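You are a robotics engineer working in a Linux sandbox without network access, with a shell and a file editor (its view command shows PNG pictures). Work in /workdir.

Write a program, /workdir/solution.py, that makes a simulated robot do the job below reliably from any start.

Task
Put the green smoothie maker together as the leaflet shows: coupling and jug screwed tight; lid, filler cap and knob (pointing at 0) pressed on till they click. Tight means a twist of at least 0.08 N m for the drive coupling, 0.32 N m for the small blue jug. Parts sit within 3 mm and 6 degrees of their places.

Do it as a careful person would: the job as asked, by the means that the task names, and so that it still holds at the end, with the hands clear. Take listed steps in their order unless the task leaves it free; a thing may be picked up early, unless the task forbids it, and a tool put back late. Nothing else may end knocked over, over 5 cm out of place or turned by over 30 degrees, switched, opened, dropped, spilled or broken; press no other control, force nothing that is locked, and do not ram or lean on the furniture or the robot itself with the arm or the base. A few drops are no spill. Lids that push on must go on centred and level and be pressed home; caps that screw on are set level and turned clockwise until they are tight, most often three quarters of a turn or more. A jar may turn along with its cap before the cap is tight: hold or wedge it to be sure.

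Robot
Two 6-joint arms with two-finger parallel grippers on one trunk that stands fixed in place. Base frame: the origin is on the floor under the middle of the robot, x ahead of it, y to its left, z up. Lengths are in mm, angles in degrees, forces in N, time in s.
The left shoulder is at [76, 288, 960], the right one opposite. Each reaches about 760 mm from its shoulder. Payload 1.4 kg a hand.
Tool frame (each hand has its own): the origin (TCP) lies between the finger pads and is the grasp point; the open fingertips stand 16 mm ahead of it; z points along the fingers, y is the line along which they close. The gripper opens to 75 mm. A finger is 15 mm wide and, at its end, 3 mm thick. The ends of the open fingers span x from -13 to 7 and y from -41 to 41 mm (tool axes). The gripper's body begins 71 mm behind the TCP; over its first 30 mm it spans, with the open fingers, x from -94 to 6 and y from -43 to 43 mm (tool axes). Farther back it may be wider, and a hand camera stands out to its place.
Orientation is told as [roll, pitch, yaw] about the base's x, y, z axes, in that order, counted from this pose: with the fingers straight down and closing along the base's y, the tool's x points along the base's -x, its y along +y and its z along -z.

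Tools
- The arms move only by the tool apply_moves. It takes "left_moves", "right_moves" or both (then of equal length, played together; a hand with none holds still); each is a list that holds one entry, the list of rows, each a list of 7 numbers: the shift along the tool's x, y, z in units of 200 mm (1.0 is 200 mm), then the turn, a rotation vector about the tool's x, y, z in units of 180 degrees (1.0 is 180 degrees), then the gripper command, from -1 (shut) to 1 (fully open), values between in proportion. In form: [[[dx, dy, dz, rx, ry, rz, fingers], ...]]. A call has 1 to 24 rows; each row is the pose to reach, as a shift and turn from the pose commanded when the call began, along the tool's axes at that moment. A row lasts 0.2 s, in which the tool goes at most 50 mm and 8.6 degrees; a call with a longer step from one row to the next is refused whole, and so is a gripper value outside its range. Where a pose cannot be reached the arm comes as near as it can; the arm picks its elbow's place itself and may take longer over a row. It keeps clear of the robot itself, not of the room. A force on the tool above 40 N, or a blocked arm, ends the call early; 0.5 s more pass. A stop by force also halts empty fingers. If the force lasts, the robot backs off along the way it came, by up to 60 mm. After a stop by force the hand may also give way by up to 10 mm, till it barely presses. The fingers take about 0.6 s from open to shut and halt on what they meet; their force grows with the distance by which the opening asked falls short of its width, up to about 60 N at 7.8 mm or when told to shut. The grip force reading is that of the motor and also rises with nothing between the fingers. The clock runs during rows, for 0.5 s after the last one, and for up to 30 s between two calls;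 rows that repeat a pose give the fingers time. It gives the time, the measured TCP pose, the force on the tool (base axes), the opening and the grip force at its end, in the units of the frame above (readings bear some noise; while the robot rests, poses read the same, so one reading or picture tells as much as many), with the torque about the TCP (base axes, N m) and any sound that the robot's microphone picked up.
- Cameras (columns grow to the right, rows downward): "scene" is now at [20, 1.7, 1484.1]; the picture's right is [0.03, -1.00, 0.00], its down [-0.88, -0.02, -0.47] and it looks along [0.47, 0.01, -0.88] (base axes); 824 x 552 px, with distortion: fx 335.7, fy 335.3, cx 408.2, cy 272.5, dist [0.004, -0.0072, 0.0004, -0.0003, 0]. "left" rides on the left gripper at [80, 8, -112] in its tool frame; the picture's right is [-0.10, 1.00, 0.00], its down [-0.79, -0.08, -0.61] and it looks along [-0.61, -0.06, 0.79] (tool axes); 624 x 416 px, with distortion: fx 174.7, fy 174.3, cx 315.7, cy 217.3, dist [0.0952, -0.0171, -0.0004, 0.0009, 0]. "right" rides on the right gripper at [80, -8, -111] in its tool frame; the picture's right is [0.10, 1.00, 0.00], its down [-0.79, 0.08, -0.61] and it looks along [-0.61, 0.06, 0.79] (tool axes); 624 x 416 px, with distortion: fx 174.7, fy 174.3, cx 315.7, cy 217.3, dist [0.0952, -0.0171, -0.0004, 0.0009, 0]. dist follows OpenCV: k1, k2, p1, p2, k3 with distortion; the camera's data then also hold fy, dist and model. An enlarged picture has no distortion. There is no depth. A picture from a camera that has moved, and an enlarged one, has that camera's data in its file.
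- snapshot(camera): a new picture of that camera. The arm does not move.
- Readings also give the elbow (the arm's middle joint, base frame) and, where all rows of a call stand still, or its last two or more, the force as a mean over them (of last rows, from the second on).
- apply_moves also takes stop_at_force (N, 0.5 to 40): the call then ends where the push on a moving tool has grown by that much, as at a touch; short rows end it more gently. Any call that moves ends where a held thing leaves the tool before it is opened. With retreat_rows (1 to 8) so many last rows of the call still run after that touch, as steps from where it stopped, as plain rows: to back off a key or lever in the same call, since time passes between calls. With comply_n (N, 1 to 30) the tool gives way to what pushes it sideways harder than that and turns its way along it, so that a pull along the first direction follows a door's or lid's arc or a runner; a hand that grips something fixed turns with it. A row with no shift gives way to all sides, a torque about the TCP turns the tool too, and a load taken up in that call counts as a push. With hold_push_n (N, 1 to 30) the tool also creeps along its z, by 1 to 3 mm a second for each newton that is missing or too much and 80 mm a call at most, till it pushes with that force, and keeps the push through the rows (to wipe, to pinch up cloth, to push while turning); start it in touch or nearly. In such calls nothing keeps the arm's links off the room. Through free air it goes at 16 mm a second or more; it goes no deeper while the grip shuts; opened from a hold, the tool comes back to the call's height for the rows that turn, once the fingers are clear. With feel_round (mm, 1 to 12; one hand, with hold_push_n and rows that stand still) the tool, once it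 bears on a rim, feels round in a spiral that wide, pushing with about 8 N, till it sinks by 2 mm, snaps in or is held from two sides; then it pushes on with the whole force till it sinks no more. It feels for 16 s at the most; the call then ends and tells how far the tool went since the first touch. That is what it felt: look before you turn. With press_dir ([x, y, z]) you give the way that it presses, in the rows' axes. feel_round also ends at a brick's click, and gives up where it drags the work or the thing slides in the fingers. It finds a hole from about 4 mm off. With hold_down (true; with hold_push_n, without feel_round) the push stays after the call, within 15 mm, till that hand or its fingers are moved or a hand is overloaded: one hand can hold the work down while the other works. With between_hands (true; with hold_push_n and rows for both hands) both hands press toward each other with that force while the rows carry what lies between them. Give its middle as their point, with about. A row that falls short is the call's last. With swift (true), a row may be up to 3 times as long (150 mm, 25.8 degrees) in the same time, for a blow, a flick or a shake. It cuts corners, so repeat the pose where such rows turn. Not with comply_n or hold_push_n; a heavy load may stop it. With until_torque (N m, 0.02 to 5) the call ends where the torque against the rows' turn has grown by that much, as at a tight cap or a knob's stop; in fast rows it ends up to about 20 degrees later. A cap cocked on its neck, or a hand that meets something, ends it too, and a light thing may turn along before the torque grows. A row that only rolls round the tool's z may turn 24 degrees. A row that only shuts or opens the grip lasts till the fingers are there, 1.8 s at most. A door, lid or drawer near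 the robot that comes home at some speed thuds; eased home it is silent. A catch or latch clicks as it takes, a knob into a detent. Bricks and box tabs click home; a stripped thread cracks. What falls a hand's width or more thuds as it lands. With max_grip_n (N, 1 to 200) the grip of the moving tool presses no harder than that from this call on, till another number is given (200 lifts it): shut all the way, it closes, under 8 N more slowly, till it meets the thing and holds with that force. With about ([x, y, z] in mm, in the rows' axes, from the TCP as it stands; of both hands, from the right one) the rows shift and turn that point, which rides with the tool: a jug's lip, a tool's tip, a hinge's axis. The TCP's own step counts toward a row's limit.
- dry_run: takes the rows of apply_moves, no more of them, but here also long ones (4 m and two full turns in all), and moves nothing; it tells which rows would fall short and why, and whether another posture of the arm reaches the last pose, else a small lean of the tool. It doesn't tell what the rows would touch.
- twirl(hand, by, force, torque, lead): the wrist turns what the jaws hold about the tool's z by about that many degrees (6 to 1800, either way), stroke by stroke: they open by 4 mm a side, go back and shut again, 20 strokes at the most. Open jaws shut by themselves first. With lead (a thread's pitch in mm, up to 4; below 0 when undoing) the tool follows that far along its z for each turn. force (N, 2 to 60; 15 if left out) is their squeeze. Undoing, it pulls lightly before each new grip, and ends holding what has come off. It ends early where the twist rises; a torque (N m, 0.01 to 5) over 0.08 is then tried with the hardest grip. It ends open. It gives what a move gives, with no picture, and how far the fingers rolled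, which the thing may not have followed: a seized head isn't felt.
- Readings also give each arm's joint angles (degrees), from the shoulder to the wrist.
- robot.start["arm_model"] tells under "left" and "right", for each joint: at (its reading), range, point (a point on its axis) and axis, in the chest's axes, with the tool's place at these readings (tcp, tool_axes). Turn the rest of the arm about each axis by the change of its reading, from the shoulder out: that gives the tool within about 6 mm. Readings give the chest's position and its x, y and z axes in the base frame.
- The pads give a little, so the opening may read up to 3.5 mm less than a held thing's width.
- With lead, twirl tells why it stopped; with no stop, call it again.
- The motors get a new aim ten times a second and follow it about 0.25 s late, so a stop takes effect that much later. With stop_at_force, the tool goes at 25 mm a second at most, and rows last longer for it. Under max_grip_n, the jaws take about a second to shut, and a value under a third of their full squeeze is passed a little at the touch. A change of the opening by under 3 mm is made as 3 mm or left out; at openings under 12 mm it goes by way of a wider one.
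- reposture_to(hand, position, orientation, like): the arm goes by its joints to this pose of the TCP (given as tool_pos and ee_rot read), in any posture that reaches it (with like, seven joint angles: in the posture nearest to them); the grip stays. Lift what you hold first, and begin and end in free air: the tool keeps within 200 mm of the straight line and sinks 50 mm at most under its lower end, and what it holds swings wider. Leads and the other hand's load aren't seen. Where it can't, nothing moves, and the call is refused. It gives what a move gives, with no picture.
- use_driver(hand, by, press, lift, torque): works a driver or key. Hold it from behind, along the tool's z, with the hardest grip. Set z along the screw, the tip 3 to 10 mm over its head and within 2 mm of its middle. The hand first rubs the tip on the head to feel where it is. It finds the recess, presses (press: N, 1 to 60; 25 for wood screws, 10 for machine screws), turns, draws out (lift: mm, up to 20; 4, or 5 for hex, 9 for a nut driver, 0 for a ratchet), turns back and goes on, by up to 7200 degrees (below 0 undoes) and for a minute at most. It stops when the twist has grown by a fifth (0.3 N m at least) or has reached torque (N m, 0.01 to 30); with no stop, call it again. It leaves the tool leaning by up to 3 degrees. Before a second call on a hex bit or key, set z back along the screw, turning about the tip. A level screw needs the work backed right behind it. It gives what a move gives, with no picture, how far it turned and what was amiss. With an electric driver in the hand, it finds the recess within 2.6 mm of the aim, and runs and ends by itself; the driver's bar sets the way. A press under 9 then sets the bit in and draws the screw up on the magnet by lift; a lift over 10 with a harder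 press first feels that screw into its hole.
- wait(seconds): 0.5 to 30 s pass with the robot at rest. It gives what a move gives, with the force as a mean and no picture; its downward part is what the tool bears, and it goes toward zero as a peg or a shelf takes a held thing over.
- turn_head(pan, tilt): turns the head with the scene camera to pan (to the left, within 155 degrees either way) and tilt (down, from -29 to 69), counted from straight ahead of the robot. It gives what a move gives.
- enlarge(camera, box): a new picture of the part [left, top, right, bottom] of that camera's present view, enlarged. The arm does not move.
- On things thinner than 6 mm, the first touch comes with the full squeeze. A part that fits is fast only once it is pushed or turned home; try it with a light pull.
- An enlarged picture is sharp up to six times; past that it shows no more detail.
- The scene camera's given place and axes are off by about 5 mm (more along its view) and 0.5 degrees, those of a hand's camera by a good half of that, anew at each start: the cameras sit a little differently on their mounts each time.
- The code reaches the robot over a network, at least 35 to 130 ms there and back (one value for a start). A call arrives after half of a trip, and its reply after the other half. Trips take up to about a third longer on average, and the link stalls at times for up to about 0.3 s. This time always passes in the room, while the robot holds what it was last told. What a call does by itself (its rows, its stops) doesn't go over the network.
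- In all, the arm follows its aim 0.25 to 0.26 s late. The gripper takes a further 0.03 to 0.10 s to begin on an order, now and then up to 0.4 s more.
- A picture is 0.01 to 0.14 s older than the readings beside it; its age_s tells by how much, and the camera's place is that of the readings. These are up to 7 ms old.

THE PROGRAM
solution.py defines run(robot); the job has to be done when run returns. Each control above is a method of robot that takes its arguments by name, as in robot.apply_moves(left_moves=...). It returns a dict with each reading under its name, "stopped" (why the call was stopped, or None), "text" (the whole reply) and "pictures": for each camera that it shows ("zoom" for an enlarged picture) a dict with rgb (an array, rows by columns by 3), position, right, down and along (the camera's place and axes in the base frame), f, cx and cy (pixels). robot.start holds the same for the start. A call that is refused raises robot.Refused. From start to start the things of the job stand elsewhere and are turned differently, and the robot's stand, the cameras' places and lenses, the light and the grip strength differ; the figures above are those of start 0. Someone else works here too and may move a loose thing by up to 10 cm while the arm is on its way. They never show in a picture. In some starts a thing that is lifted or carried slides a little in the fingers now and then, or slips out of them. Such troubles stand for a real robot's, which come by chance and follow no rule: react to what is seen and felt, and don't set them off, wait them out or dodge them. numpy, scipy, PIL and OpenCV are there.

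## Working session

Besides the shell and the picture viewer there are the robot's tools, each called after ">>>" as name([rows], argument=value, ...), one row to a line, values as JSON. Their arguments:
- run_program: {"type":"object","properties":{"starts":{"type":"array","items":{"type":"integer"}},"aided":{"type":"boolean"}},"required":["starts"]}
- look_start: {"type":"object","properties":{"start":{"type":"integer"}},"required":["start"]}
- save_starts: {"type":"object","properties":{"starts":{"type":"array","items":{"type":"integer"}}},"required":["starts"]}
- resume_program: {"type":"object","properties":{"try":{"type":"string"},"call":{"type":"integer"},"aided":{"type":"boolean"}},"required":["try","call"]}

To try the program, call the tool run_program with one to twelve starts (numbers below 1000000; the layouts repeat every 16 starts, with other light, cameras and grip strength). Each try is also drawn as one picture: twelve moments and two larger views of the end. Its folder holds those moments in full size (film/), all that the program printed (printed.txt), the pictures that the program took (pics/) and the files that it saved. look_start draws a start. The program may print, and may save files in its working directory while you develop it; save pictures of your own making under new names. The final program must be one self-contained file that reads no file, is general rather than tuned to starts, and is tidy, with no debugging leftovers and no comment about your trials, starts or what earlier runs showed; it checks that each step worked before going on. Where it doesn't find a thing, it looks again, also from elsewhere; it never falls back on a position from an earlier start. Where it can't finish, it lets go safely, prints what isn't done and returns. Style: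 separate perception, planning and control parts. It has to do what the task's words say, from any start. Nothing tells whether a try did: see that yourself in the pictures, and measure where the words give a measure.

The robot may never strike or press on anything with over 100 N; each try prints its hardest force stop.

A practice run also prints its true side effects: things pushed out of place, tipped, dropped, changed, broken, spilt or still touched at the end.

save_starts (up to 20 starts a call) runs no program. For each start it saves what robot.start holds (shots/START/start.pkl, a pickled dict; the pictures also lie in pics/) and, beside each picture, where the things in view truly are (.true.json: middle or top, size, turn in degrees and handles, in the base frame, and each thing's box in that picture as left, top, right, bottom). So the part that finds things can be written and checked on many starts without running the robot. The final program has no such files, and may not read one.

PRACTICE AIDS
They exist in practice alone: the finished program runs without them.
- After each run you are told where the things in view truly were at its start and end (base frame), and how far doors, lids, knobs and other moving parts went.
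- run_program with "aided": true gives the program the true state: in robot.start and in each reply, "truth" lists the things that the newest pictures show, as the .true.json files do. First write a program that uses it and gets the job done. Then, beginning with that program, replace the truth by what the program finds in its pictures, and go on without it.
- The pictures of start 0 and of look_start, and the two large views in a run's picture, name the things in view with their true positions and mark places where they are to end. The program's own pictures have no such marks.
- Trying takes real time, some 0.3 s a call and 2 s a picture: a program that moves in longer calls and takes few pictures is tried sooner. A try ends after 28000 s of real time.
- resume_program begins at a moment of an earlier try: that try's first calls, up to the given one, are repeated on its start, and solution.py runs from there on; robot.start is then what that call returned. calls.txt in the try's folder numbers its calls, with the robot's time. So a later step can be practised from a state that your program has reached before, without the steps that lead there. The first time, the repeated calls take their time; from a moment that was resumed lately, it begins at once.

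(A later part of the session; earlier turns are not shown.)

```bash
cd /workdir && python3 strip.py && python3 -c "import solution" && cp solution.py final_v16.py && rm -rf src_v16 && cp -r src src_v16 && sed -n 1,560p solution.py
```

```text
attributes never read set()
constants never used []
lines 2395 longest 148
"""Puts the smoothie maker together in the leaflet's order.

Lengths are in mm and angles in degrees. The file has these parts: geometry,
part models, perception, planning, control and the job's steps.
"""
from contextlib import contextmanager, suppress
from functools import partial

import cv2
import numpy as np
from scipy.ndimage import gaussian_filter1d, maximum_filter1d, minimum_filter1d
from scipy.optimize import least_squares
from scipy.spatial.transform import Rotation


class Trouble(Exception):
    """A step did not go as planned."""


class Blocked(Trouble):
    """The arm was stopped by what it met."""


# =============================================================================
# Geometry
# =============================================================================

UP = np.array([0.0, 0.0, 1.0])
TOOL_DOWN = np.diag([-1.0, 1.0, -1.0])


def unit(v):
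    v = np.asarray(v, float)
    return v / (np.linalg.norm(v, axis=-1, keepdims=True) + 1e-12)


def wrap(angle, period=360.0):
    return (angle + period / 2) % period - period / 2


def rot(vector):
    return Rotation.from_rotvec(np.radians(np.asarray(vector, float))).as_matrix()


def rot_vector(matrix):
    return np.degrees(Rotation.from_matrix(matrix).as_rotvec())


def rot_z(angle):
    c, s = np.cos(np.radians(angle)), np.sin(np.radians(angle))
    return np.array([[c, -s, 0], [s, c, 0], [0, 0, 1.0]])


def rot_between(a, b):
    axis = np.cross(a, b)
    return rot(unit(axis) * np.degrees(np.arctan2(np.linalg.norm(axis), np.dot(a, b))))


def heading(angle):
    return rot_z(angle)[:, 0]


def circle(radius, count=12):
    return np.array([radius * heading(a) for a in np.arange(count) * 360 / count])


def bearing(v):
    return np.degrees(np.arctan2(v[1], v[0]))


class Pose:
    """A rigid transform."""

    def __init__(self, p=(0, 0, 0), R=None):
        self.p = np.array(p, float)
        self.R = np.eye(3) if R is None else np.array(R, float)

    def __matmul__(self, other):
        if isinstance(other, Pose):
            return Pose(self.p + self.R @ other.p, self.R @ other.R)
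        return np.asarray(other, float) @ self.R.T + self.p

    @property
    def inv(self):
        return Pose(-self.R.T @ self.p, self.R.T)

    @property
    def yaw(self):
        return bearing(rot_between(self.R[:, 2], UP) @ self.R[:, 0])

    @property
    def tilt(self):
        return np.degrees(np.arccos(np.clip(self.R[2, 2], -1, 1)))

    @property
    def toppled(self):
        return self.tilt > 45

    def shifted(self, by):
        return Pose(self.p + by, self.R)

    def raised(self, by):
        return self.shifted(UP * by)

    def turned(self, vector, about):
        R = rot(vector)
        return Pose(about + R @ (self.p - about), R @ self.R)

    def toward(self, other, share):
        turn = rot((1 - share) * rot_vector(self.R @ other.R.T))
        return Pose(self.p + share * (other.p - self.p), turn @ other.R)

    def gap(self, other):
        """Distance and angle to another pose."""
        return np.linalg.norm(other.p - self.p), np.linalg.norm(rot_vector(other.R @ self.R.T))


def upright(p, yaw=0.0):
    return Pose(p, rot_z(yaw))



# =============================================================================
# Geometry of the arms
# =============================================================================

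SWING, SHOULDER, ELBOW, PITCH, YAW, ROLL = range(6)
JOINT_LOW = np.array([-140.0, -88, 28, -88, -88, -118])
JOINT_HIGH = np.array([140.0, 118, 175, 88, 88, 118])
UPPER_ARM, FOREARM, FOREARM_BEND = 264.0, np.hypot(245, 60), np.arctan2(60, 245)
WRIST, HAND, TCP_OFFSET = 74.0, 166.3, 44.0


def tool_axes(yaw, lean):
    """The tool with its closing line level, leaning so that the fingers point toward yaw."""
    return rot_z(yaw) @ rot([0, -lean, 0]) @ TOOL_DOWN


class Linkage:
    """One arm's joints: swing, shoulder, elbow, wrist pitch, wrist yaw and roll."""

    def __init__(self, side):
        self.root = np.array([60.0, 300.0 * side, 960.0])

    def chain(self, joints):
        """The tool's pose, and a point and the axis of each joint."""
        swing, shoulder, elbow, pitch, yaw, roll = np.radians(joints)
        out = np.array([np.cos(swing), np.sin(swing), 0])
        side = np.array([-np.sin(swing), np.cos(swing), 0])
        fore = shoulder + elbow - FOREARM_BEND
        dip = shoulder + elbow + pitch - np.pi / 2
        ahead = np.cos(dip) * out - np.sin(dip) * UP
        under = -np.sin(dip) * out - np.cos(dip) * UP
        at_shoulder = self.root + 20 * out
        at_elbow = at_shoulder + UPPER_ARM * (np.sin(shoulder) * out + np.cos(shoulder) * UP)
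        at_pitch = at_elbow + FOREARM * (np.sin(fore) * out + np.cos(fore) * UP)
        at_yaw = at_pitch + WRIST * ahead
        z = np.cos(yaw) * ahead + np.sin(yaw) * side
        level = np.cos(yaw) * side - np.sin(yaw) * ahead
        x, y = np.cos(roll) * under + np.sin(roll) * level, np.cos(roll) * level - np.sin(roll) * under
        pose = Pose(at_yaw + HAND * z + TCP_OFFSET * x, np.array([x, y, z]).T)
        points = np.array([self.root, at_shoulder, at_elbow, at_pitch, at_yaw, at_yaw])
        return pose, points, np.array([UP, side, side, side, -under, z])

    def forward(self, joints):
        return self.chain(joints)[0]

    def jacobian(self, joints, point):
        """Shift of a point in the hand (mm) and turn of the hand, for a radian of each joint."""
        _, points, axes = self.chain(joints)
        return np.vstack([np.cross(axes, point - points).T, axes.T])

    def inverse(self, pose, least_elbow=0.0):
        """The joint angles for a pose; out of reach, the arm is stretched toward it as far as the elbow may."""
        x, z = pose.R[:, 0], pose.R[:, 2]
        wrist = pose.p - HAND * z - TCP_OFFSET * x - self.root
        swing = np.arctan2(wrist[1], wrist[0])
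        out = np.array([np.cos(swing), np.sin(swing), 0])
        side = np.array([-np.sin(swing), np.cos(swing), 0])
        yaw = np.arcsin(np.clip(z @ side, -1, 1))
        dip = np.arctan2(-z[2], z @ out)
        r, h = wrist @ out - 20 - WRIST * np.cos(dip), wrist[2] + WRIST * np.sin(dip)
        bend = np.arccos(np.clip((r * r + h * h - UPPER_ARM ** 2 - FOREARM ** 2) / (2 * UPPER_ARM * FOREARM), -1, 1))
        bend = max(bend, np.radians(least_elbow) - FOREARM_BEND)
        shoulder = np.arctan2(r, h) - np.arctan2(FOREARM * np.sin(bend), UPPER_ARM + FOREARM * np.cos(bend))
        elbow = bend + FOREARM_BEND
        ahead = np.cos(dip) * out - np.sin(dip) * UP
        under = -np.sin(dip) * out - np.cos(dip) * UP
        roll = np.arctan2(x @ (np.cos(yaw) * side - np.sin(yaw) * ahead), x @ under)
        return np.degrees([swing, shoulder, elbow, dip - shoulder - elbow + np.pi / 2, yaw, roll])

# =============================================================================
# Part models. A part's frame has its origin in the middle of its underside.
# =============================================================================


def box_edges(low, high):
    corners = [np.where([i, j, k], high, low) for i in (0, 1) for j in (0, 1) for k in (0, 1)]
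    return [(a, b) for n, a in enumerate(corners) for b in corners[n + 1:] if np.count_nonzero(a != b) == 1]


def fillet(r, z, size):
    """Profile points of a rounded upper outer edge."""
    return [(r - size + size * np.cos(a), z - size + size * np.sin(a)) for a in np.radians([0, 30, 60, 90])]


def rounded_edges(low, high, radius):
    """The edges of a box with rounded edges, as rods that show only toward the outside."""
    middle = np.add(low, high) / 2
    return [(a, b, radius, np.sign(np.round((a + b) / 2 - middle, 3)))
            for a, b in box_edges(np.add(low, radius), np.subtract(high, radius))]


def stroke(points, width):
    """Both borders of a painted line."""
    points = np.array(points, float)
    sides = width / 2 * unit(np.cross(np.diff(points, axis=0), UP))
    return [(a + k * s, b + k * s) for a, b, s in zip(points, points[1:], sides) for k in (-1, 1)]


class Shape:
    """A solid of revolution with boxes and round rods, and the lines that a picture shows of it.

    The profile runs counter-clockwise in the (r, z) plane; a third entry marks an edge that
    shows even where it is no outline. Outlines are used between the heights in `outline`.
    """

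    CELL = 0.25

    def __init__(self, profile, boxes=(), cuts=(), rods=(), lines=(), outline=(-1, 999), clear=False, spacing=2.0):
        self.profile = np.array([p[:2] for p in profile], float)
        self.rods = [(np.array(a, float), np.array(b, float), r, unit(rest[0]) if rest else None) for a, b, r, *rest in rods]
        self.sharp = [len(p) > 2 for p in profile]
        self.boxes = [np.array(b, float) for b in boxes]
        self.cuts = [np.array(b, float) for b in cuts]
        self.lines = [np.array(line, float) for line in lines]
        self.outline, self.clear, self.spacing = outline, clear, spacing
        self.radius, self.height = self.profile.max(axis=0)
        step = np.roll(self.profile, -1, axis=0) - self.profile
        self.normals = unit(step[:, ::-1] * [1, -1])
        section = np.zeros((int(self.height / self.CELL) + 20, int(self.radius / self.CELL) + 10), np.uint8)
        mirrored = np.where(self.profile[:, :1] > 0, self.profile, self.profile - [2, 0])
        cv2.fillPoly(section, [np.round(mirrored / self.CELL + [0, 9]).astype(np.int32)], 1)
        self.distance = self.CELL * (cv2.distanceTransform(1 - section, cv2.DIST_L2, 3) - cv2.distanceTransform(section, cv2.DIST_L2, 3))

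    @staticmethod
    def _in_box(points, box, grow):
        return np.all((points > box[0] - grow) & (points < box[1] + grow), axis=-1)

    def contains(self, points, grow):
        rows, cols = self.distance.shape
        r = np.clip(np.hypot(points[..., 0], points[..., 1]) / self.CELL, 0, cols - 1).astype(int)
        z = np.clip(points[..., 2] / self.CELL + 9.5, 0, rows - 1).astype(int)
        inside = (self.distance[z, r] < grow) & (not self.clear)
        for box in self.cuts:
            inside &= ~self._in_box(points, box, -grow)
        for box in self.boxes:
            inside |= self._in_box(points, box, grow)
        return inside

    def _rims(self, eye):
        for i, (r, z) in enumerate(self.profile):
            if r < 1 or not self.outline[0] <= z <= self.outline[1]:
                continue
            a = np.linspace(0, 2 * np.pi, max(16, int(2 * np.pi * r / self.spacing)), endpoint=False)
            out = np.stack([np.cos(a), np.sin(a), 0 * a], axis=1)
            points = r * out + z * UP
            facing = [np.sum((n[0] * out + n[1] * UP) * (eye - points), axis=1) > 0
                      for n in (self.normals[i - 1], self.normals[i])]
            keep = facing[0] != facing[1]
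            if self.sharp[i]:
                keep |= facing[0] | self.clear
            for box in self.cuts:
                keep &= ~self._in_box(points, box, 1.0)
            yield points[keep], np.cross(UP, out[keep])

    def _flanks(self, eye):
        for (r0, z0), (r1, z1), (nr, nz) in zip(self.profile, np.roll(self.profile, -1, axis=0), self.normals):
            if nr < 0.2 or z0 < self.outline[0] or z1 > self.outline[1]:
                continue
            cosine = (nr * r0 - nz * (eye[2] - z0)) / (nr * np.hypot(eye[0], eye[1]) + 1e-9)
            if abs(cosine) < 1:
                for side in (-1, 1):
                    out = heading(bearing(eye) + side * np.degrees(np.arccos(cosine)))
                    yield r0 * out + z0 * UP, r1 * out + z1 * UP

    def _rod_sides(self, eye):
        for a, b, radius, outward in self.rods:
            across = unit(np.cross(b - a, eye - a))
            for side in (across, -across):
                if outward is None or side @ outward > 0.7:
                    yield a + radius * side, b + radius * side

    def edges(self, eye, marks=False):
        """Points and tangents of the edges that may show from the eye; with marks, those that tell the yaw."""
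        parts = [np.zeros((2, 0, 3))] if marks else list(self._rims(eye))
        for a, b in [*(() if marks else self._flanks(eye)), *self._rod_sides(eye), *self.lines]:
            count = int(round(np.linalg.norm(b - a) / self.spacing))
            share = (np.arange(count)[:, None] + 0.5) / max(count, 1)
            parts.append((a + share * (b - a), np.tile(unit(b - a), (count, 1))))
        return np.vstack([p for p, _ in parts]), np.vstack([t for _, t in parts])


class Stack:
    """Several shapes at fixed poses, taken as one."""

    def __init__(self, members):
        self.members = members
        self.radius = max(shape.radius for shape, _ in members)
        self.height = max(shape.height + pose.p[2] for shape, pose in members)

    def contains(self, points, grow):
        return np.any([shape.contains(pose.inv @ points, grow) for shape, pose in self.members], axis=0)

    def edges(self, eye, marks=False):
        found = [(pose, *shape.edges(pose.inv @ eye, marks)) for shape, pose in self.members]
        return np.vstack([pose @ p for pose, p, _ in found]), np.vstack([t @ pose.R.T for pose, _, t in found])


class Fingers:
    """The gripper as a solid in the tool's frame; it hides what lies behind it."""

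    def __init__(self, opening):
        self.half = opening / 2

    def contains(self, points, grow):
        x, y, z = points[..., 0], np.abs(points[..., 1]), points[..., 2]
        back = 16 - z
        finger = (back > -2) & (back < 90) & (x < 9) & (x > -5 - 0.9 * back)
        finger &= (y > self.half - grow / 2) & (y < self.half + 5 + 0.42 * back)
        return finger | ((z < -68) & (z > -220) & (x < 9) & (x > -97) & (y < 48))


def finger_outlines(opening):
    """The edges of both fingertips as the hand's camera sees them, in the tool's frame."""
    outline = np.array([(7, 19, -38), (7, 7.6, -10.85), (7, 2.9, 16), (7, 0, 16), (-4.7, 0, 16), (-24.1, 0, -8)])
    sides = [(outline + [0, opening / 2, 0]) * [1, side, 1] for side in (-1, 1)]
    return Shape([(0, 0), (0.5, 0), (0, 0.5)], lines=[line for side in sides for line in zip(side, side[1:])], spacing=1.0)


TABLE, TRAY = 740.0, 744.0
PLATE_FRONT, PLATE_TOP = 176.0, 858.0
COLLAR_FLOOR, COLLAR_TOP, COLLAR_IN, COLLAR_OUT, SLOT = 92.75, 104.0, 36.0, 45.0, 7.75
SHAFT = np.array([94.0, 0.0, 34.5])
FOOT_FLOOR = 19.4
DIGITS = (
    [[(0, 5.1), (-1.7, 4.6), (-2.8, 3.3), (-3.35, 1.2), (-3.35, -1.2), (-2.8, -3.3), (-1.7, -4.6), (0, -5.1), (1.7, -4.6),
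      (2.8, -3.3), (3.35, -1.2), (3.35, 1.2), (2.8, 3.3), (1.7, 4.6)],
     [(0, 3.6), (-1.1, 3), (-1.5, 1.2), (-1.5, -1.2), (-1.1, -3), (0, -3.6), (1.1, -3), (1.5, -1.2), (1.5, 1.2), (1.1, 3)]],
    [[(1, 5.05), (-0.8, 5.05), (-3.3, 3.4), (-3.3, 1.9), (-0.85, 3.4), (-0.85, -3.55), (-3.35, -3.55), (-3.35, -5.05),
      (3.35, -5.05), (3.35, -3.55), (1, -3.55)]],
    [[(2, 4.7), (0, 5.1), (-2.2, 4.4), (-3.3, 2.4), (-1.5, 2.2), (-0.9, 3.3), (0.3, 3.6), (1.3, 3.1), (1.5, 2), (0.8, 0.8),
      (-2.9, -2.9), (-3.45, -3.8), (-3.45, -5.05), (3.45, -5.05), (3.45, -3.55), (-1.3, -3.55), (2.3, -0.1), (3.2, 1.4), (3.2, 3.2)]],
    [[(0, 5.05), (-2.3, 4.3), (-3.3, 2.5), (-1.5, 2.3), (-0.6, 3.5), (1, 3.3), (1.4, 1.8), (0.5, 0.9), (-1, 0.8), (-1, -0.7),
      (1.1, -1), (1.7, -2.2), (1, -3.3), (-0.8, -3.3), (-1.7, -2.1), (-3.5, -2.3), (-2.3, -4.4), (0, -5.05), (2.3, -4.5),
      (3.5, -2.9), (3.3, -1.2), (1.6, 0.1), (3, 1.2), (3.3, 3), (2.2, 4.5)]])


def base_shape():
    """The motor base: x points from the collar to the panel, the slots and the "0" lie along y."""
    lines = []
    for end in (-1, 1):
        for side in (-SLOT, SLOT):
            a, b = (np.array([side, end * np.sqrt(r * r - SLOT * SLOT), COLLAR_TOP]) for r in (COLLAR_IN, COLLAR_OUT))
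            down = (COLLAR_FLOOR - COLLAR_TOP) * UP
            lines += [(a, b), (a, a + down), (b, b + down)]
    for number, outlines in enumerate(DIGITS):
        middle = SHAFT + [-0.5, -0.25, 0] + 26.2 * heading(45 * number - 90)
        for outline in outlines:
            points = [middle + [-v, u, 0] for u, v in outline]
            lines += zip(points, points[1:] + points[:1])
    rods = [rod for rod in rounded_edges((50, -44.15, 2.8), (135, 44.15, SHAFT[2]), 6.2) if rod[3][0] >= 0]
    rods += [(SHAFT, SHAFT + 7.5 * UP, 3), (COLLAR_FLOOR * UP, (COLLAR_FLOOR + 6.3) * UP, 3)]
    profile = [(0, 4), (63, 4), (61, 40), (51, COLLAR_FLOOR - 3), (48, COLLAR_FLOOR), (COLLAR_OUT, COLLAR_FLOOR, 1),
               (COLLAR_OUT, COLLAR_TOP, 1), (COLLAR_IN, COLLAR_TOP, 1), (COLLAR_IN, COLLAR_FLOOR, 1), (0, COLLAR_FLOOR)]
    return Shape(profile, boxes=[[(40, -42.5, 4.5), (133.4, 42.5, 33)]], rods=rods, lines=lines, spacing=1.8,
                 cuts=[[(-SLOT, -50, COLLAR_FLOOR), (SLOT, 50, COLLAR_TOP + 2)]], outline=(COLLAR_FLOOR - 0.1, 999))


LUGS = [[(33, -6.5, 0.4), (45.25, 6.5, 10.1)], [(-45.25, -6.5, 0.4), (-33, 6.5, 10.1)]]
HANDLE = [((57, 0, 131.5), (78, 0, 129.7), 7), ((91.2, 0, 118), (87.2, 0, 74), 7), ((78, 0, 64.8), (52, 0, 55.3), 7)]
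JUG_WALL = Shape([(26, 0), (30, 0), (30, 10), (42.4, 29.5), (55, 127), (55, 144), (54.9, 146), (40.4, 29.5), (26, 9)],
                 rods=HANDLE, clear=True, spacing=3, outline=(-1, 145))
JUG_BEAD = Shape([(54 + 1.3 * np.cos(a), 148.5 + 1.3 * np.sin(a)) for a in np.radians(range(-165, 180, 30))], spacing=2.5)
SHAPES = {
    "base": base_shape(),
    "knob": Shape([(0, 0.2), (15.95, 0.2), *fillet(15.95, 18, 3.25), (0, 18)], lines=stroke([(3, 0, 18.3), (15, 0, 18.3)], 3),
                  spacing=1.2),
    "coupling": Shape([(3.7, 0.3), (14.67, 0.3), (14.67, 9.3, 1), (3.7, 9.3, 1)], spacing=1.2),
    "foot": Shape([(0, 0.4), (34.87, 0.4), (34.87, 31.5, 1), (31.9, 31.5), (30.65, 30.2, 1), (30.65, FOOT_FLOOR, 1), (0, FOOT_FLOOR)],
                  boxes=LUGS, lines=[edge for lug in LUGS for edge in box_edges(*lug)]),
    "ring": Shape([(23, 0.55), (29.5, 0.55), (29.5, 3.45, 1), (23, 3.45, 1)], spacing=1.5),
    "jug": Stack([(JUG_WALL, Pose()), (JUG_BEAD, Pose())]),
    "lid": Shape([(0, 0), (49.5, 0), (49.5, 10.5), (58, 10.5), (58, 15, 1), (26, 15), (26, 30, 1), (20, 30, 1), (18, 28),
                  (18, 10), (0, 10)], spacing=2.5),
    "cap": Shape([(0, 0), (16.5, 0), (16.5, 7.5), (22, 7.5), *fillet(22, 28, 4.5), (0, 28)], spacing=1.5),
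}
MARKED = ("base", "knob", "foot", "jug")


class Seat:
    """Where a part goes on its host, how far above that it first meets the host, and with how much play it goes in.

    While it goes in, the camera watches a thing, in the spheres (x, y, z, radius) given after its name, best from within
    a sector (bearing from the seat, spread). It has surely entered once it is lower than that by the depth. A part with a
    period has to be within swivel of a turn that is a multiple of it; one with a tip goes in leaning so, far side first.
    """

    def __init__(self, host, pose, entry, play, watch, sector=(0, 180), depth=1.5, period=0, swivel=180, tip=0):
        self.host, self.pose, self.entry, self.play, self.depth = host, pose, entry, play, depth
        self.watch, self.sector, self.period, self.swivel, self.tip = watch, sector, period, swivel, tip


COLLAR, PANEL = ("base", (0, 0, 100, 52)), ("base", (104, 0, 36, 48))
SEATS = {
    "knob": Seat("base", upright(SHAFT - [0.85, 0.25, 0], -90), 8.3, 0.7, PANEL, (68, 100), depth=3.0, period=360, swivel=0.7),
    "coupling": Seat("base", upright((COLLAR_FLOOR - 0.5) * UP), 7.8, 0.7, COLLAR),
    "foot": Seat("base", upright((COLLAR_FLOOR - 0.5) * UP, 90), 11.75, 0.9, COLLAR, period=180, swivel=0.7),
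    "ring": Seat("foot", upright(FOOT_FLOOR * UP), 12.2, 1.1, COLLAR, tip=10),
    # The jug goes in with its handle at the back: three quarters of a turn bring it to the left, as in the leaflet.
    "jug": Seat("foot", upright((FOOT_FLOOR + 3.6) * UP, 90), 9.2, 1.0, COLLAR, period=360, swivel=3),
    "lid": Seat("jug", upright(139.5 * UP), 10.5, 1.6, ("jug",)),
    "cap": Seat("lid", upright(22.5 * UP), 7.5, 1.4, ("lid",)),
}

# =============================================================================
# Perception: pictures and model fitting
# =============================================================================


def camera_pose(picture):
    axes = np.array([picture["right"], picture["down"], picture["along"]]).T
    return Pose(picture["position"], Rotation.from_matrix(axes).as_matrix())


class View:
    """A picture without distortion and the pose of the camera that took it."""

    def __init__(self, picture, pose=None):
        self.f = float(picture["f"])
        self.centre = np.array([picture["cx"], picture["cy"]], float)
        self.rgb = np.ascontiguousarray(picture["rgb"])
        if picture.get("dist") is not None:
            lens = np.array([[self.f, 0, self.centre[0]], [0, picture["fy"], self.centre[1]], [0, 0, 1]])
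            ideal = np.array([[self.f, 0, self.centre[0]], [0, self.f, self.centre[1]], [0, 0, 1]])
            self.rgb = cv2.undistort(self.rgb, lens, np.array(picture["dist"], float), None, ideal)
        self.pose = pose or camera_pose(picture)
        self.size = np.array(self.rgb.shape[1::-1])
        self._tone = None
        self._grain = {}

    def project(self, points):
        q = self.pose.inv @ points
        return q[..., :2] / np.maximum(q[..., 2:], 1e-3) * self.f + self.centre

    def ray(self, pixels):
        flat = (np.asarray(pixels, float) - self.centre) / self.f
        return unit(np.concatenate([flat, np.ones(flat.shape[:-1] + (1,))], axis=-1) @ self.pose.R.T)

    def on_level(self, pixels, z):
        ray = self.ray(pixels)
        return self.pose.p + ray * (z - self.pose.p[2]) / np.minimum(ray[..., 2:], -1e-3)

    def scale(self, point):
        """Pixels per millimetre at a point."""
        return self.f / max((self.pose.inv @ point)[2], 10.0)

    def shows(self, pixels, border=2):
        return np.all((pixels > border) & (pixels < self.size - 1 - border), axis=-1)

    @property
    def tone(self):
        """Brightness and two colour differences, on a scale that evens out the exposure."""
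        if self._tone is None:
            level = np.log(cv2.GaussianBlur(self.rgb.astype(np.float32), (0, 0), 0.9) + 25)
            mix = np.array([[0.3, 0.5, 0.2], [1.0, -1.0, 0.0], [0.4, 0.4, -0.8]], np.float32)
            self._tone = level @ mix.T
        return self._tone

    def grain(self, shrink):
        """The direction of the edges as a double-angle field, in a picture so many times smaller."""
        if shrink not in self._grain:
            tone = cv2.GaussianBlur(self.tone, (0, 0), 0.5 * shrink)[::shrink, ::shrink]
            gx, gy = (cv2.Sobel(tone, cv2.CV_32F, *d) / 8 for d in ((1, 0), (0, 1)))
            power = (gx * gx + gy * gy).sum(axis=2) + 0.012 ** 2
            field = np.dstack([(gx * gx - gy * gy).sum(axis=2), (2 * gx * gy).sum(axis=2)]) / power[..., None]
            self._grain[shrink] = cv2.GaussianBlur(field, (0, 0), 0.7)
        return self._grain[shrink]


def sample(image, pixels):
    flat = np.asarray(pixels, np.float32).reshape(len(pixels), -1, 2)
    values = cv2.remap(image, flat, None, cv2.INTER_LINEAR, borderMode=cv2.BORDER_REPLICATE)
    return values.reshape(np.shape(pixels)[:-1] + image.shape[2:])


def hidden(points, eye, solids, grow):
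    """Which points are hidden from the eye by any of the (solid, pose) pairs, grown by so many mm."""
    steps = np.concatenate([np.arange(1.0, 20), np.arange(20, 130, 2.5)])
    path = points[:, None] + unit(eye - points)[:, None] * steps[:, None]
    covered = np.zeros(len(points), bool)
    for solid, pose in solids:
        covered |= solid.contains(pose.inv @ path, grow).any(axis=1)
    return covered


def visible_edges(view, shape, pose, others=(), marks=False):
    points, tangents = shape.edges(pose.inv @ view.pose.p, marks)
    near = view.shows(view.project(pose @ points), -100)
    points, tangents = points[near], tangents[near]
    keep = ~(hidden(pose @ points, view.pose.p, [(shape, pose)], -0.6) | hidden(pose @ points, view.pose.p, others, 0.6))
    return points[keep], tangents[keep]


def edge_pixels(view, pose, points, tangents):
    pixels = view.project(pose @ points)
    along = unit(view.project(pose @ (points + 0.1 * tangents)) - pixels)
    return pixels, along[:, ::-1] * [1, -1]


def double_angle(normals):
    return np.stack([normals[:, 0] ** 2 - normals[:, 1] ** 2, 2 * normals[:, 0] * normals[:, 1]], axis=1)


def best_yaw(view, shape, pose, turns, others, doubt=0.1):
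    """The pose turned about its axis by that one of turns which fits the shape's marks best; wide turns meet doubt."""
    shrink = int(np.clip(round(0.5 * view.scale(pose.p)), 1, 4))
    scores = []
    for turn in turns:
        turned = pose @ upright((0, 0, 0), turn)
        pixels, normals = edge_pixels(view, turned, *visible_edges(view, shape, turned, others, marks=True))
        agreement = np.sum(sample(view.grain(shrink), pixels / shrink) * double_angle(normals), axis=1) if len(pixels) else []
        scores.append(np.sum(agreement * view.shows(pixels)) / (len(pixels) + 10) - doubt * (abs(turn) > 15))
    return pose @ upright((0, 0, 0), turns[np.argmax(scores)])


def pointer_yaw(view, pose):
    """The knob's pose, turned to where its top is reddest."""
    turns = np.arange(0, 360, 2)
    spokes = circle(1.0, len(turns))[:, None] * np.arange(5.0, 15)[:, None] + SHAPES["knob"].height * UP
    redness = gaussian_filter1d(sample(view.tone, view.project(pose @ spokes))[..., 1].mean(axis=1), 3, mode="wrap")
    return pose @ upright((0, 0, 0), turns[redness.argmax()] * (redness.max() > np.median(redness) + 0.08))


def match_template(view, pixels, normals, reach, shrink):
    """The best shift (pixels, within reach) of a set of edges over the picture, and its score."""
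    field = view.grain(shrink)
    span = int(np.ceil(reach / shrink))
    cells = np.round(pixels / shrink).astype(int)
    low, high = cells.min(axis=0), cells.max(axis=0)
    template = np.zeros((high[1] - low[1] + 1, high[0] - low[0] + 1, 2), np.float32)
    np.add.at(template, (cells[:, 1] - low[1], cells[:, 0] - low[0]), double_angle(normals) / len(pixels))
    size = tuple(int(v) for v in high - low + 1 + 2 * span)
    move = np.float32([[1, 0, span - low[0]], [0, 1, span - low[1]]])
    scores = cv2.matchTemplate(cv2.warpAffine(field, move, size), template, cv2.TM_CCORR)
    _, best, _, where = cv2.minMaxLoc(scores)
    return (np.array(where) - span) * shrink, best


def search(view, shape, guesses, reach, others=(), level=False):
```

```bash
cd /workdir && sed -n 561,1090p solution.py
```

```text
    """Slides each guessed pose over the picture by up to reach mm; gives (score, pose), best first.

    With level, the pose keeps its height; otherwise it keeps its distance from the camera.
    """
    found = []
    for pose in guesses:
        points, tangents = visible_edges(view, shape, pose, others)
        if len(points) < 12:
            continue
        middle = pose @ points.mean(axis=0)
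        scale = view.scale(middle)
        pixels, normals = edge_pixels(view, pose, points, tangents)
        shrink = int(np.clip(round(scale * max(0.7, shape.radius / 45)), 1, 6))
        shift, score = match_template(view, pixels, normals, min(reach * scale, 400), shrink)
        pixel = view.project(middle) + shift
        if level:
            moved = view.on_level(pixel, middle[2])
        else:
            ray = view.ray(pixel)
            moved = view.pose.p + ray * (view.f / scale) / (ray @ view.pose.R[:, 2])
        found.append((score, pose.shifted(moved - middle)))
    return sorted(found, key=lambda item: -item[0])


def nearest_edges(view, pixels, normals, spread):
    """For each model edge: the offset (pixels) to the likeliest picture edge, and its weight."""
    reach = int(np.ceil(2.5 * spread)) + 2
    offsets = np.arange(-reach, reach + 1.0)
    along = normals[:, ::-1] * [-1, 1]
    grid = (pixels[:, None, None] + offsets[:, None, None] * normals[:, None, None]
            + np.array([-2.0, 0.0, 2.0])[:, None] * along[:, None, None])
    profile = sample(view.tone, grid).mean(axis=2)
    slope = np.linalg.norm(profile[:, 2:] - profile[:, :-2], axis=2) / 2
    plain = slope * np.exp(profile[:, 1:-1, 0])
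    left, middle, right = plain[:, :-2], plain[:, 1:-1], plain[:, 2:]
    position = offsets[2:-2] + np.clip(0.5 * (left - right) / np.minimum(left - 2 * middle + right, -1e-9), -0.5, 0.5)
    slope = slope[:, 1:-1]
    strength = np.where((middle >= left) & (middle > right), slope ** 2 / (slope ** 2 + 0.02 ** 2), 0)
    merit = strength * slope ** 0.3 * np.exp(-0.5 * (position / (1.5 * spread)) ** 2)
    rows, best = np.arange(len(pixels)), merit.argmax(axis=1)
    return position[rows, best], strength[rows, best] * view.shows(pixels, 3)


class Fit:
    """A fitted pose, the share of the model's edges that the picture bears out, and its information."""

    def __init__(self, pose, quality, information):
        self.pose, self.quality, self.information = pose, quality, information

    @property
    def sure(self):
        """Whether the fit can be trusted; less shows of a thing on its side."""
        return self.quality >= (0.5 if self.pose.toppled else 0.62)


def refine(view, shape, pose, others=(), prior=None, slack=(20, 20, 20, 4, 4, 10), start=1.5):
    """Fits a pose to the picture's edges, starting within about `start` mm of them.

    The pose is drawn toward the prior with the given slack (mm and degrees, in the prior's axes).
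    """
    prior = prior or pose
    axes = np.kron(np.eye(2), prior.R)
    stiffness = axes @ np.diag(1 / np.array(slack, float) ** 2) @ axes.T
    scale = view.scale(pose.p)
    floor = max(0.8, 0.2 * scale)
    information = np.zeros((6, 6))
    for turn, spread in enumerate(np.geomspace(max(start * scale, 1.5 * floor), floor, 9)):
        if turn % 3 == 0:
            points, tangents = visible_edges(view, shape, pose, others)
        if len(points) < 12:
            return Fit(pose, 0.0, information)
        pixels, normals = edge_pixels(view, pose, points, tangents)
        offset, strength = nearest_edges(view, pixels, normals, min(spread, 25))
        local = view.pose.inv @ (pose @ points)
        depth = np.maximum(local[:, 2:], 10)
        toward = np.hstack([normals, -np.sum(normals * local[:, :2] / depth, axis=1, keepdims=True)])
        toward = (view.f / depth * toward) @ view.pose.R.T
        jacobian = np.hstack([toward, np.radians(np.cross(points @ pose.R.T, toward))])
        away = np.concatenate([pose.p - prior.p, rot_vector(pose.R @ prior.R.T)])
        step = np.zeros(6)
        for _ in range(3):
            weight = strength / (1 + ((offset - jacobian @ step) / spread) ** 2) ** 2 / (3 * spread) ** 2
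            information = jacobian.T @ (weight[:, None] * jacobian)
            step = np.linalg.solve(information + stiffness, jacobian.T @ (weight * offset) - stiffness @ away)
        pose = Pose(pose.p + step[:3], rot(step[3:]) @ pose.R)
    inside = view.shows(pixels, 3)
    close = np.abs(offset - jacobian @ step) < 1.6 * floor
    quality = np.sum(close * np.minimum(1, 2.5 * strength)) / max(inside.sum(), min(0.6 * len(inside), 70))
    return Fit(pose, quality, information)



def settle_fit(view, shape, pose, others, slack, sweep):
    """Refines a rough pose, trying the yaws within sweep on the way."""
    rough = refine(view, shape, pose, others, slack=slack, start=1.5 + shape.radius / 25).pose
    if sweep:
        turns = np.arange(-sweep, sweep + 1, 1.5 if sweep < 20 else 3)
        rough = pointer_yaw(view, rough) if shape is SHAPES["knob"] else best_yaw(view, shape, rough, turns, others)
        pose = pose @ upright((0, 0, 0), wrap(rough.yaw - pose.yaw))
    return refine(view, shape, rough, others, prior=pose, slack=slack, start=1.2)


def locate(view, shape, guesses, reach, others=(), slack=(20, 20, 2, 1, 1, 15), level=True, sweep=0, enough=0.85):
    """The best fit that a search round the guessed poses leads to."""
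    best = Fit(guesses[0], 0.0, np.zeros((6, 6)))
    for _, pose in search(view, shape, guesses, reach, others, level)[:4]:
        best = max(best, settle_fit(view, shape, pose, others, slack, sweep), key=lambda fit: fit.quality)
        if best.quality > enough:
            break
    return best


def variants(view, pose, middle, depth, tilt, yaw=0):
    """The pose, nearer and farther along the line of sight, tipped to and from the camera, and turned."""
    point = pose @ middle
    ahead = unit(point - view.pose.p)
    return [pose.turned(a * unit(np.cross(ahead, UP)) + b * UP, point).shifted(d * ahead)
            for d in np.linspace(-depth, depth, 1 + 2 * int(np.ceil(depth / 10))) for a in sorted({-tilt, 0, tilt}) for b in sorted({-yaw, 0, yaw})]


def leanings(pose, middle, tilt):
    """The pose, tipped to all sides."""
    return [pose.turned(tilt * heading(a), pose @ middle) for a in range(0, 360, 45)]


# =============================================================================
# Perception: where a hand and its camera truly are
# =============================================================================


class Calibration:
    """An arm's joint offsets and camera mount, from what its camera saw of its fingers and of the base.

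    The values are six joint offsets, a turn of the mount and a rise of the whole arm.
    """

    PRIOR = np.array([1.5] * 3 + [3.0] * 3 + [0.3] * 3 + [2.0])
    LANDMARK_PRIOR = np.array([25.0, 25.0, 8.0])
    NOISE = np.array([0.6] * 3 + [0.25] * 3)

    def __init__(self, side, mount):
        self.side, self.mount = side, mount
        self.values = np.zeros(10)
        self.linkage = Linkage(side)
        self.middle = self.linkage.inverse(Pose([420, 260 * side, 850], tool_axes(0, 0)))
        self.sightings = []
        self.landmarks = []

    @property
    def offsets(self):
        return self.values[:6]

    def _linkage(self, values):
        """The true linkage: in the middle of its reach the offsets turn the tool but hardly shift it."""
        linkage = Linkage(self.side)
        linkage.root += linkage.forward(self.middle).p - linkage.forward(self.middle + values[:6]).p + values[9] * UP
        return linkage

    def _camera(self, joints, linkage, values):
        return linkage.forward(joints + values[:6]) @ Pose(R=rot(values[6:9])) @ self.mount

    def tool(self, joints):
        return self.linkage.forward(joints + self.offsets)

    def camera(self, joints):
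        return self._camera(joints, self.linkage, self.values)

    def fit_mount(self, view, opening):
        """Corrects the camera's place on the hand by the fingertips; tells whether they were clear to see."""
        tool = view.pose @ self.mount.inv
        fit = locate(view, finger_outlines(opening), variants(view, tool, (0, 0, 0), 6, 0), 14,
                     slack=(5, 5, 5, 0.3, 0.3, 0.3), level=False)
        if fit.quality > 0.85:
            self.mount = fit.pose.inv @ view.pose
        return fit.quality > 0.85

    def add_landmark(self, expected):
        """Begins a series of sightings of the base, which stands near that pose."""
        self.landmarks.append([upright([*expected.p[:2], TABLE], expected.yaw), np.zeros(3)])

    def landmark(self, index=-1, shift=None):
        expected, known = self.landmarks[index]
        x, y, yaw = known if shift is None else shift
        return upright(expected.p + [x, y, 0], expected.yaw + yaw)

    def note(self, view, fit):
        """Adds a sighting of the last landmark; the one that then fits worst is dropped if it is far off."""
        spread = np.linalg.inv(fit.information + 1e-4 * np.eye(6)) + np.diag(self.NOISE ** 2)
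        self.sightings.append((len(self.landmarks) - 1, view.joints, view.pose.inv @ fit.pose,
                               np.linalg.inv(np.linalg.cholesky(spread))))
        misfits = self._solve()
        if len(misfits) > 2 and misfits.max() > 4.5:
            del self.sightings[misfits.argmax()]
            self._solve()

    def _solve(self):
        def residuals(values):
            shifts, linkage = values[10:].reshape(-1, 3), self._linkage(values)
            parts = [values[:10] / self.PRIOR, (shifts / self.LANDMARK_PRIOR).ravel()]
            for index, joints, seen, whiten in self.sightings:
                pose, place = self._camera(joints, linkage, values) @ seen, self.landmark(index, shifts[index])
                misfit = whiten @ np.concatenate([pose.p - place.p, rot_vector(pose.R @ place.R.T)])
                parts.append(misfit / (1 + misfit @ misfit / 9) ** 0.25)
            return np.concatenate(parts)

        start = np.concatenate([self.values] + [shift for _, shift in self.landmarks])
        result = least_squares(residuals, start, ftol=1e-4)
        self.values = result.x[:10]
        self.linkage = self._linkage(self.values)
        for landmark, shift in zip(self.landmarks, result.x[10:].reshape(-1, 3)):
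            landmark[1] = shift
        misfits = np.linalg.norm(result.fun[len(start):].reshape(-1, 6), axis=1)
        return misfits


# =============================================================================
# Perception: keeping track of the things
# =============================================================================


def extent(name):
    """Spheres (x, y, z, radius) that hold what is to be seen of a thing."""
    shape = SHAPES[name]
    special = {"base": [(0, 0, 98, 55), (96, 0, 25, 58)], "foot": [(0, 0, 14, 47)],
               "jug": [(0, 0, 135, 62), (0, 0, 20, 46), (85, 0, 100, 35)]}
    return special.get(name, [(0, 0, shape.height / 2, 1.15 * shape.radius)])


class Scene:
    """Where the things stand, which of them are mounted on the base and fastened there, and where one sits in a hand."""

    def __init__(self):
        self.things = {"table": Pose(), "robot": Pose()}
        self.mounted = ["base"]
        self.fastened = set()
        self.held = {}
        self.places, self.stands, self.lanes = [], {}, {}
        self.worktop = None

    def around(self, *leaving_out):
        return {name: pose for name, pose in self.things.items() if name not in leaving_out and name not in self.held}

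    def seat(self, name, turn=0.0):
        return self.things[SEATS[name].host] @ SEATS[name].pose @ upright((0, 0, 0), turn)

    def shape(self, name, whole):
        """A thing's shape; the whole base takes in what is mounted on it."""
        if name != "base" or not whole or len(self.mounted) == 1:
            return SHAPES[name]
        return Stack([(SHAPES[other], self.things[name].inv @ self.things[other]) for other in self.mounted])

    def update(self, name, pose):
        """Notes a thing's pose; what is mounted or lies on the base moves along."""
        old = self.things.get(name)
        if name in self.mounted and old:
            change = pose @ old.inv if name == "base" else Pose(pose.p - old.p)
            self.things.update({other: change @ self.things[other] for other in self.things
                                if other in self.mounted or not self.on_worktop(other)})
        self.things[name] = pose

    def discover(self, name, pose, lanes):
        """Notes a thing that was seen from afar, standing or lying on the worktop."""
        self.lanes[name] = lanes
        self.update(name, pose if pose.toppled else upright([*pose.p[:2], level_of(name)], pose.yaw))
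        if not pose.toppled:
            self.places.append(pose.p)
            self.stands[name] = pose.p

    def on_worktop(self, name):
        return self.things[name].p[2] < TRAY + 20 or self.things[name].toppled

    def lose(self, name):
        """Notes that a loose part is not where it was thought to be."""
        if name not in self.mounted:
            del self.things[name]

    def mount(self, name, turn=0.0):
        self.things[name] = self.seat(name, turn)
        self.mounted.append(name)

    def confirm(self, name, found):
        """Notes that a part sits at that pose as seen from its seat; the foot is alike both ways round."""
        self.things[name] = self.seat(name) @ (Pose(found.p) if name == "foot" else found)

    def unmount(self, name, found):
        """Notes that a part is not on its seat but at that pose as seen from there, or at an unknown place."""
        self.mounted.remove(name)
        del self.things[name]
        if found:
            self.things[name] = self.seat(name) @ found

    def dropped(self, name, pose):
        """Notes that a part has left the fingers at that pose: it lies below, on its host or on the worktop."""
        seat = self.seat(name)
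        over_host = np.linalg.norm((pose.p - seat.p)[:2]) < 25 and pose.p[2] > seat.p[2] - 5
        self.things[name] = upright([*pose.p[:2], min(seat.p[2] + 4, pose.p[2]) if over_host else level_of(name)], pose.yaw)

    def screens(self, arm, name):
        """What may hide a thing from a hand's camera."""
        near = [(SHAPES[other], pose) for other, pose in self.around(name).items()
                if other in SHAPES and other != "jug" and np.linalg.norm((pose.p - arm.pose.p)[:2]) < 170]
        held = [(SHAPES[other], arm.pose @ pose) for other, pose in self.held.items() if other != name]
        return [(Fingers(arm.width + 2 * (arm.opening == 0)), arm.pose), *near, *held]

    def expected(self, arm, name):
        return arm.pose @ self.held[name] if name in self.held else self.things[name]

    def sight(self, arm, name, *spheres, reach=8.0, tilt=1.5):
        """Fits a thing in the hand's picture, within reach (mm) and tilt of where it is thought to be."""
        shape, spheres = SHAPES[name], np.array(spheres or extent(name), float)
        view = arm.look(self.expected(arm, name) @ spheres[:, :3], spheres[:, 3] + reach)
        guess, others = self.expected(arm, name), self.screens(arm, name)
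        slack = [4 + reach / 2] * 3 + [tilt, tilt, 8]
        # Behind the jug too little of the base shows to tell how far away it is.
        shaded = name == "base" and "jug" in self.held
        if name == "base":
            height, slack[2] = (TABLE, 0.8) if shaded else (np.clip(guess.p[2], TABLE - 3, TABLE + 3), 2 * tilt)
            guess = upright([*guess.p[:2], height], guess.yaw)
        sweep = {"base": (0, 15), "knob": (15, 15), "foot": (15, 90), "jug": (15, 180)}.get(name, (0, 0))[reach > 22]

        def merit(fit):
            return fit.quality - 0.08 * np.linalg.norm((fit.pose.p - guess.p) * [1, 1, 2]) / max(reach, 10)

        guesses = variants(view, guess, spheres[0, :3], 0 if shaded else min(reach, 20), 4 * (tilt > 2) * max(1, tilt / 5), 8 * (sweep > 0))
        if tilt > 2 and name in ("jug", "ring"):
            guesses += leanings(guess, spheres[0, :3], 4 if name == "jug" else 12)
        fit = settle_fit(view, shape, guess, others, slack, sweep)
        for tries, span, level in (([guess], reach, name not in self.held and tilt < 5), (guesses, reach + 8, shaded)):
            if merit(fit) < (0.83 if reach > 8 or tries is not guesses else 0.7):
                fit = max(fit, locate(view, shape, tries, span, others, slack, level, sweep), key=merit)
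        return view, fit

    def credible(self, arm, name, fit, reach, strict=True):
        """Whether a fit is good, within reach of where the thing was and, if that stands, at its level.

        The base's level is known closely: if the base seems to be off it, the arm may still have been swinging.
        """
        expected = self.expected(arm, name)
        stands = name not in self.held and self.on_worktop(name) and not expected.toppled
        level = level_of(name) if stands else expected.p[2]
        leeway = 3.5 if strict and name == "base" else 14
        return fit.sure and fit.pose.gap(expected)[0] < reach and abs(fit.pose.p[2] - level) < leeway

    def inspect(self, arm, name, *spheres, reach=8.0, tilt=1.5):
        """Finds a thing anew, standing or in the hand, and gives its pose; a doubtful sighting is taken again."""
        _, fit = self.sight(arm, name, *spheres, reach=reach, tilt=tilt)
        if not self.credible(arm, name, fit, reach):
            arm.rest()
            _, fit = self.sight(arm, name, *spheres, reach=reach + 6, tilt=2 * tilt)
        if not self.credible(arm, name, fit, 2 * reach + 12, strict=False):
            raise Trouble(f"the {name} is not where it was")
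        if name in self.held:
            self.held[name] = arm.pose.inv @ fit.pose
        else:
            self.update(name, fit.pose)
        return fit.pose


# =============================================================================
# Perception: finding the things on the table
# =============================================================================

# How a thing stands out from what is round it (brightness, red against green, yellow against blue), where on it
# that shows, at which radii round that point, and at which radius its surroundings lie. The knob is known by its pointer.
LOOKS = {
    "base": ((0.0, -0.22, 0.0), (0, 0, 30), (20, 45), 105),
    "jug": ((-0.05, -0.12, -0.19), (0, 0, 85), (15, 38), 98),
    "lid": ((-0.9, 0.0, 0.0), (0, 0, 15), (25, 48), 80),
    "cap": ((0.15, 0.11, 0.66), (0, 0, 20), (6, 15), 40),
    "ring": ((-0.2, 0.45, 0.22), (0, 0, 8), (26,), 46),
    "foot": ((-0.45, -0.05, -0.05), (0, 0, 22), (14, 28), 58),
    "coupling": ((-0.72, 0.0, 0.0), (0, 0, 7), (6, 10), 26),
    "knob": ((-0.12, 0.12, 0.06), (9, 0, 18), (1.2,), 7),
}
WORKTOP = np.stack(np.meshgrid(np.arange(140, 880, 3.0), np.arange(-570, 570, 3.0), TRAY, indexing="ij"), axis=-1)[:, :, 0]
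WITHIN_REACH = np.any([np.linalg.norm((WORKTOP - Linkage(side).root)[..., :2], axis=-1) < 790 for side in (-1, 1)], axis=0)


def tones_round(view, points, radii):
    """The picture's tones on level circles round the points."""
    return np.array([sample(view.tone, view.project(points + offset)) for radius in radii for offset in circle(radius)])


def likeness(view, name, points):
    """How much the colours at the points, against those nearly all round them, are a thing's; about 1 at best."""
    colour, _, radii, outside = LOOKS[name]
    weights = np.array([1.0, 3.0, 2.5], np.float32)
    contrasts = (tones_round(view, points, radii).mean(axis=0) - tones_round(view, points, [outside])) * weights
    colour = colour * weights / np.sum((colour * weights) ** 2)
    along = np.sort(contrasts @ colour, axis=0)[2]
    across = np.linalg.norm(np.cross(np.median(contrasts, axis=0), colour), axis=-1)
    return (np.minimum(along, 1 + 0.1 * np.tanh(along - 1)) - across / np.maximum(along, 1)) * view.shows(view.project(points))


def likely_places(view, name):
    """The places on the worktop that look most like a thing, best first."""
    _, middle, radii, outside = LOOKS[name]
    score = np.maximum(likeness(view, name, WORKTOP + middle[2] * UP), 0).astype(np.float32)
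    score = cv2.GaussianBlur(score, (0, 0), (outside - radii[-1]) / 12) * WITHIN_REACH
    span = 2 * int(SHAPES[name].radius / 3) + 1
    peaks = (score == cv2.dilate(score, np.ones((span, span)))) & (score > 0.1)
    return WORKTOP[peaks][np.argsort(-score[peaks])]


def level_of(name):
    return {"base": TABLE, "ring": TRAY + 7}.get(name, TRAY)


def toppled_jug(place, toward, side):
    """The jug as it lies on its rim and its handle, with its middle at a place and its mouth toward that bearing."""
    axes = rot_z(toward) @ rot([0, 83, 0]) @ rot_z(61 * side)
    return Pose([*(place - 85 * axes[:, 2])[:2], TRAY + 38.5], axes)


def verify(view, name, shape, place):
    """The best fit of a thing that rests near a place; it counts for nothing where the colours are wrong.

    The shape alone tells enough for the base, whose colour is hidden by parts on it, and for the jug on its side.
    """
    guess, slack = upright([*place[:2], level_of(name)]), (20, 20, 4, 1, 1, 15)
    guesses = [guess] + leanings(guess, (0, 0, 0), 12) * (name == "ring")
    fit = locate(view, shape, guesses, 20 + 1.2 * shape.radius, slack=slack, sweep=180 * (name in MARKED))
    if name == "base" and fit.quality < 0.85:
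        ways = [upright([*fit.pose.p[:2], TABLE], fit.pose.yaw + turn) for turn in (0, 180)]
        fit = max(fit, *(locate(view, shape, [way], 15, slack=slack, sweep=15) for way in ways), key=lambda fit: fit.quality)
    for side in (-1, 1) if name == "jug" and fit.quality < 0.6 else ():
        guesses = [toppled_jug(place, toward, side) for toward in range(0, 360, 15)]
        lying = locate(view, shape, guesses, 70, slack=(10, 10, 10, 6, 6, 20), sweep=30, enough=0.75)
        fit = lying if lying.quality > max(fit.quality, 0.62) else fit
    coloured = likeness(view, name, fit.pose @ [LOOKS[name][1]])[0] > 0
    return fit.quality * (coloured or fit.quality > 0.7 and (name == "base" or fit.pose.toppled)), fit.pose


def find(eye, view, name, shape, known, last=None):
    """A thing's pose, or None, from enlargements of its last place and of likely ones that no known thing takes up."""
    def taken(point):
        return any(np.linalg.norm((point - pose.p)[:2]) < SHAPES[other].radius + 8 for other, pose in known.items())

    needed = np.interp(shape.radius, [16, 22, 50], [0.72, 0.6, 0.45])
    best = (needed, None)
    places = [*([last.p] if last else []), *likely_places(view, name)]
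    for place in [place for place in places if not taken(place)][:8]:
        close = eye.look(place + shape.height / 2 * UP, {"base": 135, "jug": 105}.get(name, 1.5 * shape.radius + 15) + shape.height / 4)
        quality, pose = verify(close, name, shape, place)
        if quality > best[0] and not taken(pose.p):
            best = (quality, pose)
        if best[0] > needed + 0.1:
            break
    return best[1]


def rims(view, middle):
    """The bearing and distance of each long straight edge close to a place on the worktop, such as a tray's rim."""
    normals, distances, strength = circle(1, 240)[:, None, None], np.arange(12, 31, 0.5), 0
    for along in (np.arange(18, 80, 1.5), -np.arange(18, 80, 1.5)):
        pixels = view.project(middle + 8 * UP + normals * distances[:, None, None] + np.cross(UP, normals) * along[:, None])
        tones = sample(view.tone[..., 0], pixels)
        in_sight = view.shows(pixels) & (view.on_level(pixels, PLATE_TOP)[..., 0] > PLATE_FRONT + 10)
        low, high = np.percentile((tones[:, 2:] - tones[:, :-2]) * in_sight[:, 1:-1], [30, 70], axis=2)
        strength = np.maximum(strength, np.maximum(low, -high))
    best = strength.max(axis=1)
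    peaks = np.flatnonzero((best == maximum_filter1d(best, 61, mode="wrap")) & (best > 0.1))
    return [(bearing(normals[i, 0, 0]), distances[1 + np.argmax(strength[i] > best[i] / 2)]) for i in peaks]


def rails(view, middle):
    """The bearing along which the picture changes least near a point: that of the rails which the ring lies on."""
    points = middle + np.vstack([circle(radius, 5 * radius) for radius in range(2, 16)])

    def change(angle):
        ahead, behind = (sample(view.tone, view.project(points + way * heading(angle))) for way in (-1, 1))
        return np.abs(ahead - behind).mean()

    return min(range(0, 180, 3), key=change)


def lanes(eye, name, pose):
    """The directions (bearing, spread) in which the hand has to face for its fingers to get down beside a low part."""
    if name == "ring":
        return [(rails(eye.look(pose.p, 40), pose.p), 15)]
    edges = rims(eye.look(pose.p, 80), pose.p) if name in ("knob", "coupling") else []
    return [(toward, np.interp(distance, [18, 24, 28, 30], [14, 30, 48, 90])) for toward, distance in edges]


def steepness(tone):
    return np.linalg.norm(np.dstack([cv2.Sobel(tone, cv2.CV_32F, *way) / 8 for way in ((1, 0), (0, 1))]), axis=2)


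class Worktop:
    """Tells from the head's view where nothing lies. The base and soft shadows count as bare table."""

    def __init__(self, view, base):
        self.view = view
        sharp = steepness(view.tone) - steepness(cv2.GaussianBlur(view.tone, (0, 0), 2.5))
        _, labels, stats, _ = cv2.connectedComponentsWithStats(np.uint8(sharp > 0.016))
        edges = np.float32((labels > 0) & (stats[labels, cv2.CC_STAT_AREA] > 4))
        self.cluttered = cv2.morphologyEx(cv2.dilate(edges, np.ones((3, 3))), cv2.MORPH_CLOSE, np.ones((5, 5)))
        redness = cv2.GaussianBlur(view.tone[..., 1], (0, 0), 2)
        beside = sample(redness, view.project(base @ circle(85, 36)))
        table = np.median(beside[beside > np.percentile(beside, 75) - 0.09])
        covered = np.maximum(self.cluttered, redness > table + 0.045)
        tower = np.vstack([circle(75, 36), circle(72, 36) + 45 * UP, circle(58, 36) + 125 * UP])
        panel = [corner for edge in box_edges((0, -56, 0), (148, 56, 40)) for corner in edge]
        for solid in (tower, panel):
            cv2.fillConvexPoly(covered, cv2.convexHull(np.round(view.project(base @ solid)).astype(np.int32)), 0)
        self.covered = cv2.morphologyEx(covered, cv2.MORPH_OPEN, np.ones((2 * int(7 * view.scale(base.p)) + 1,) * 2))

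    def plain(self, points):
        return sample(self.cluttered, self.view.project(points)) < 0.5

    def bare(self, points):
        return sample(self.covered, self.view.project(points)) < 0.5


def survey(head, scene):
    """Finds the base, with what is mounted on it, and the parts on the worktop; what isn't seen stays as it was."""
    view, seen = head.glance(), {}
    for name in LOOKS:
        if name not in scene.things or scene.on_worktop(name):
            pose = find(head, view, name, scene.shape(name, whole=True), seen, scene.things.get(name))
            if pose:
                seen[name] = pose
                scene.discover(name, pose, lanes(head, name, pose))
    if "base" in seen:
        view.pose = view.pose.shifted(scene.things["base"].p - seen["base"].p)
    if "base" in scene.things:
        scene.worktop = Worktop(view, scene.things["base"])
    return seen
```

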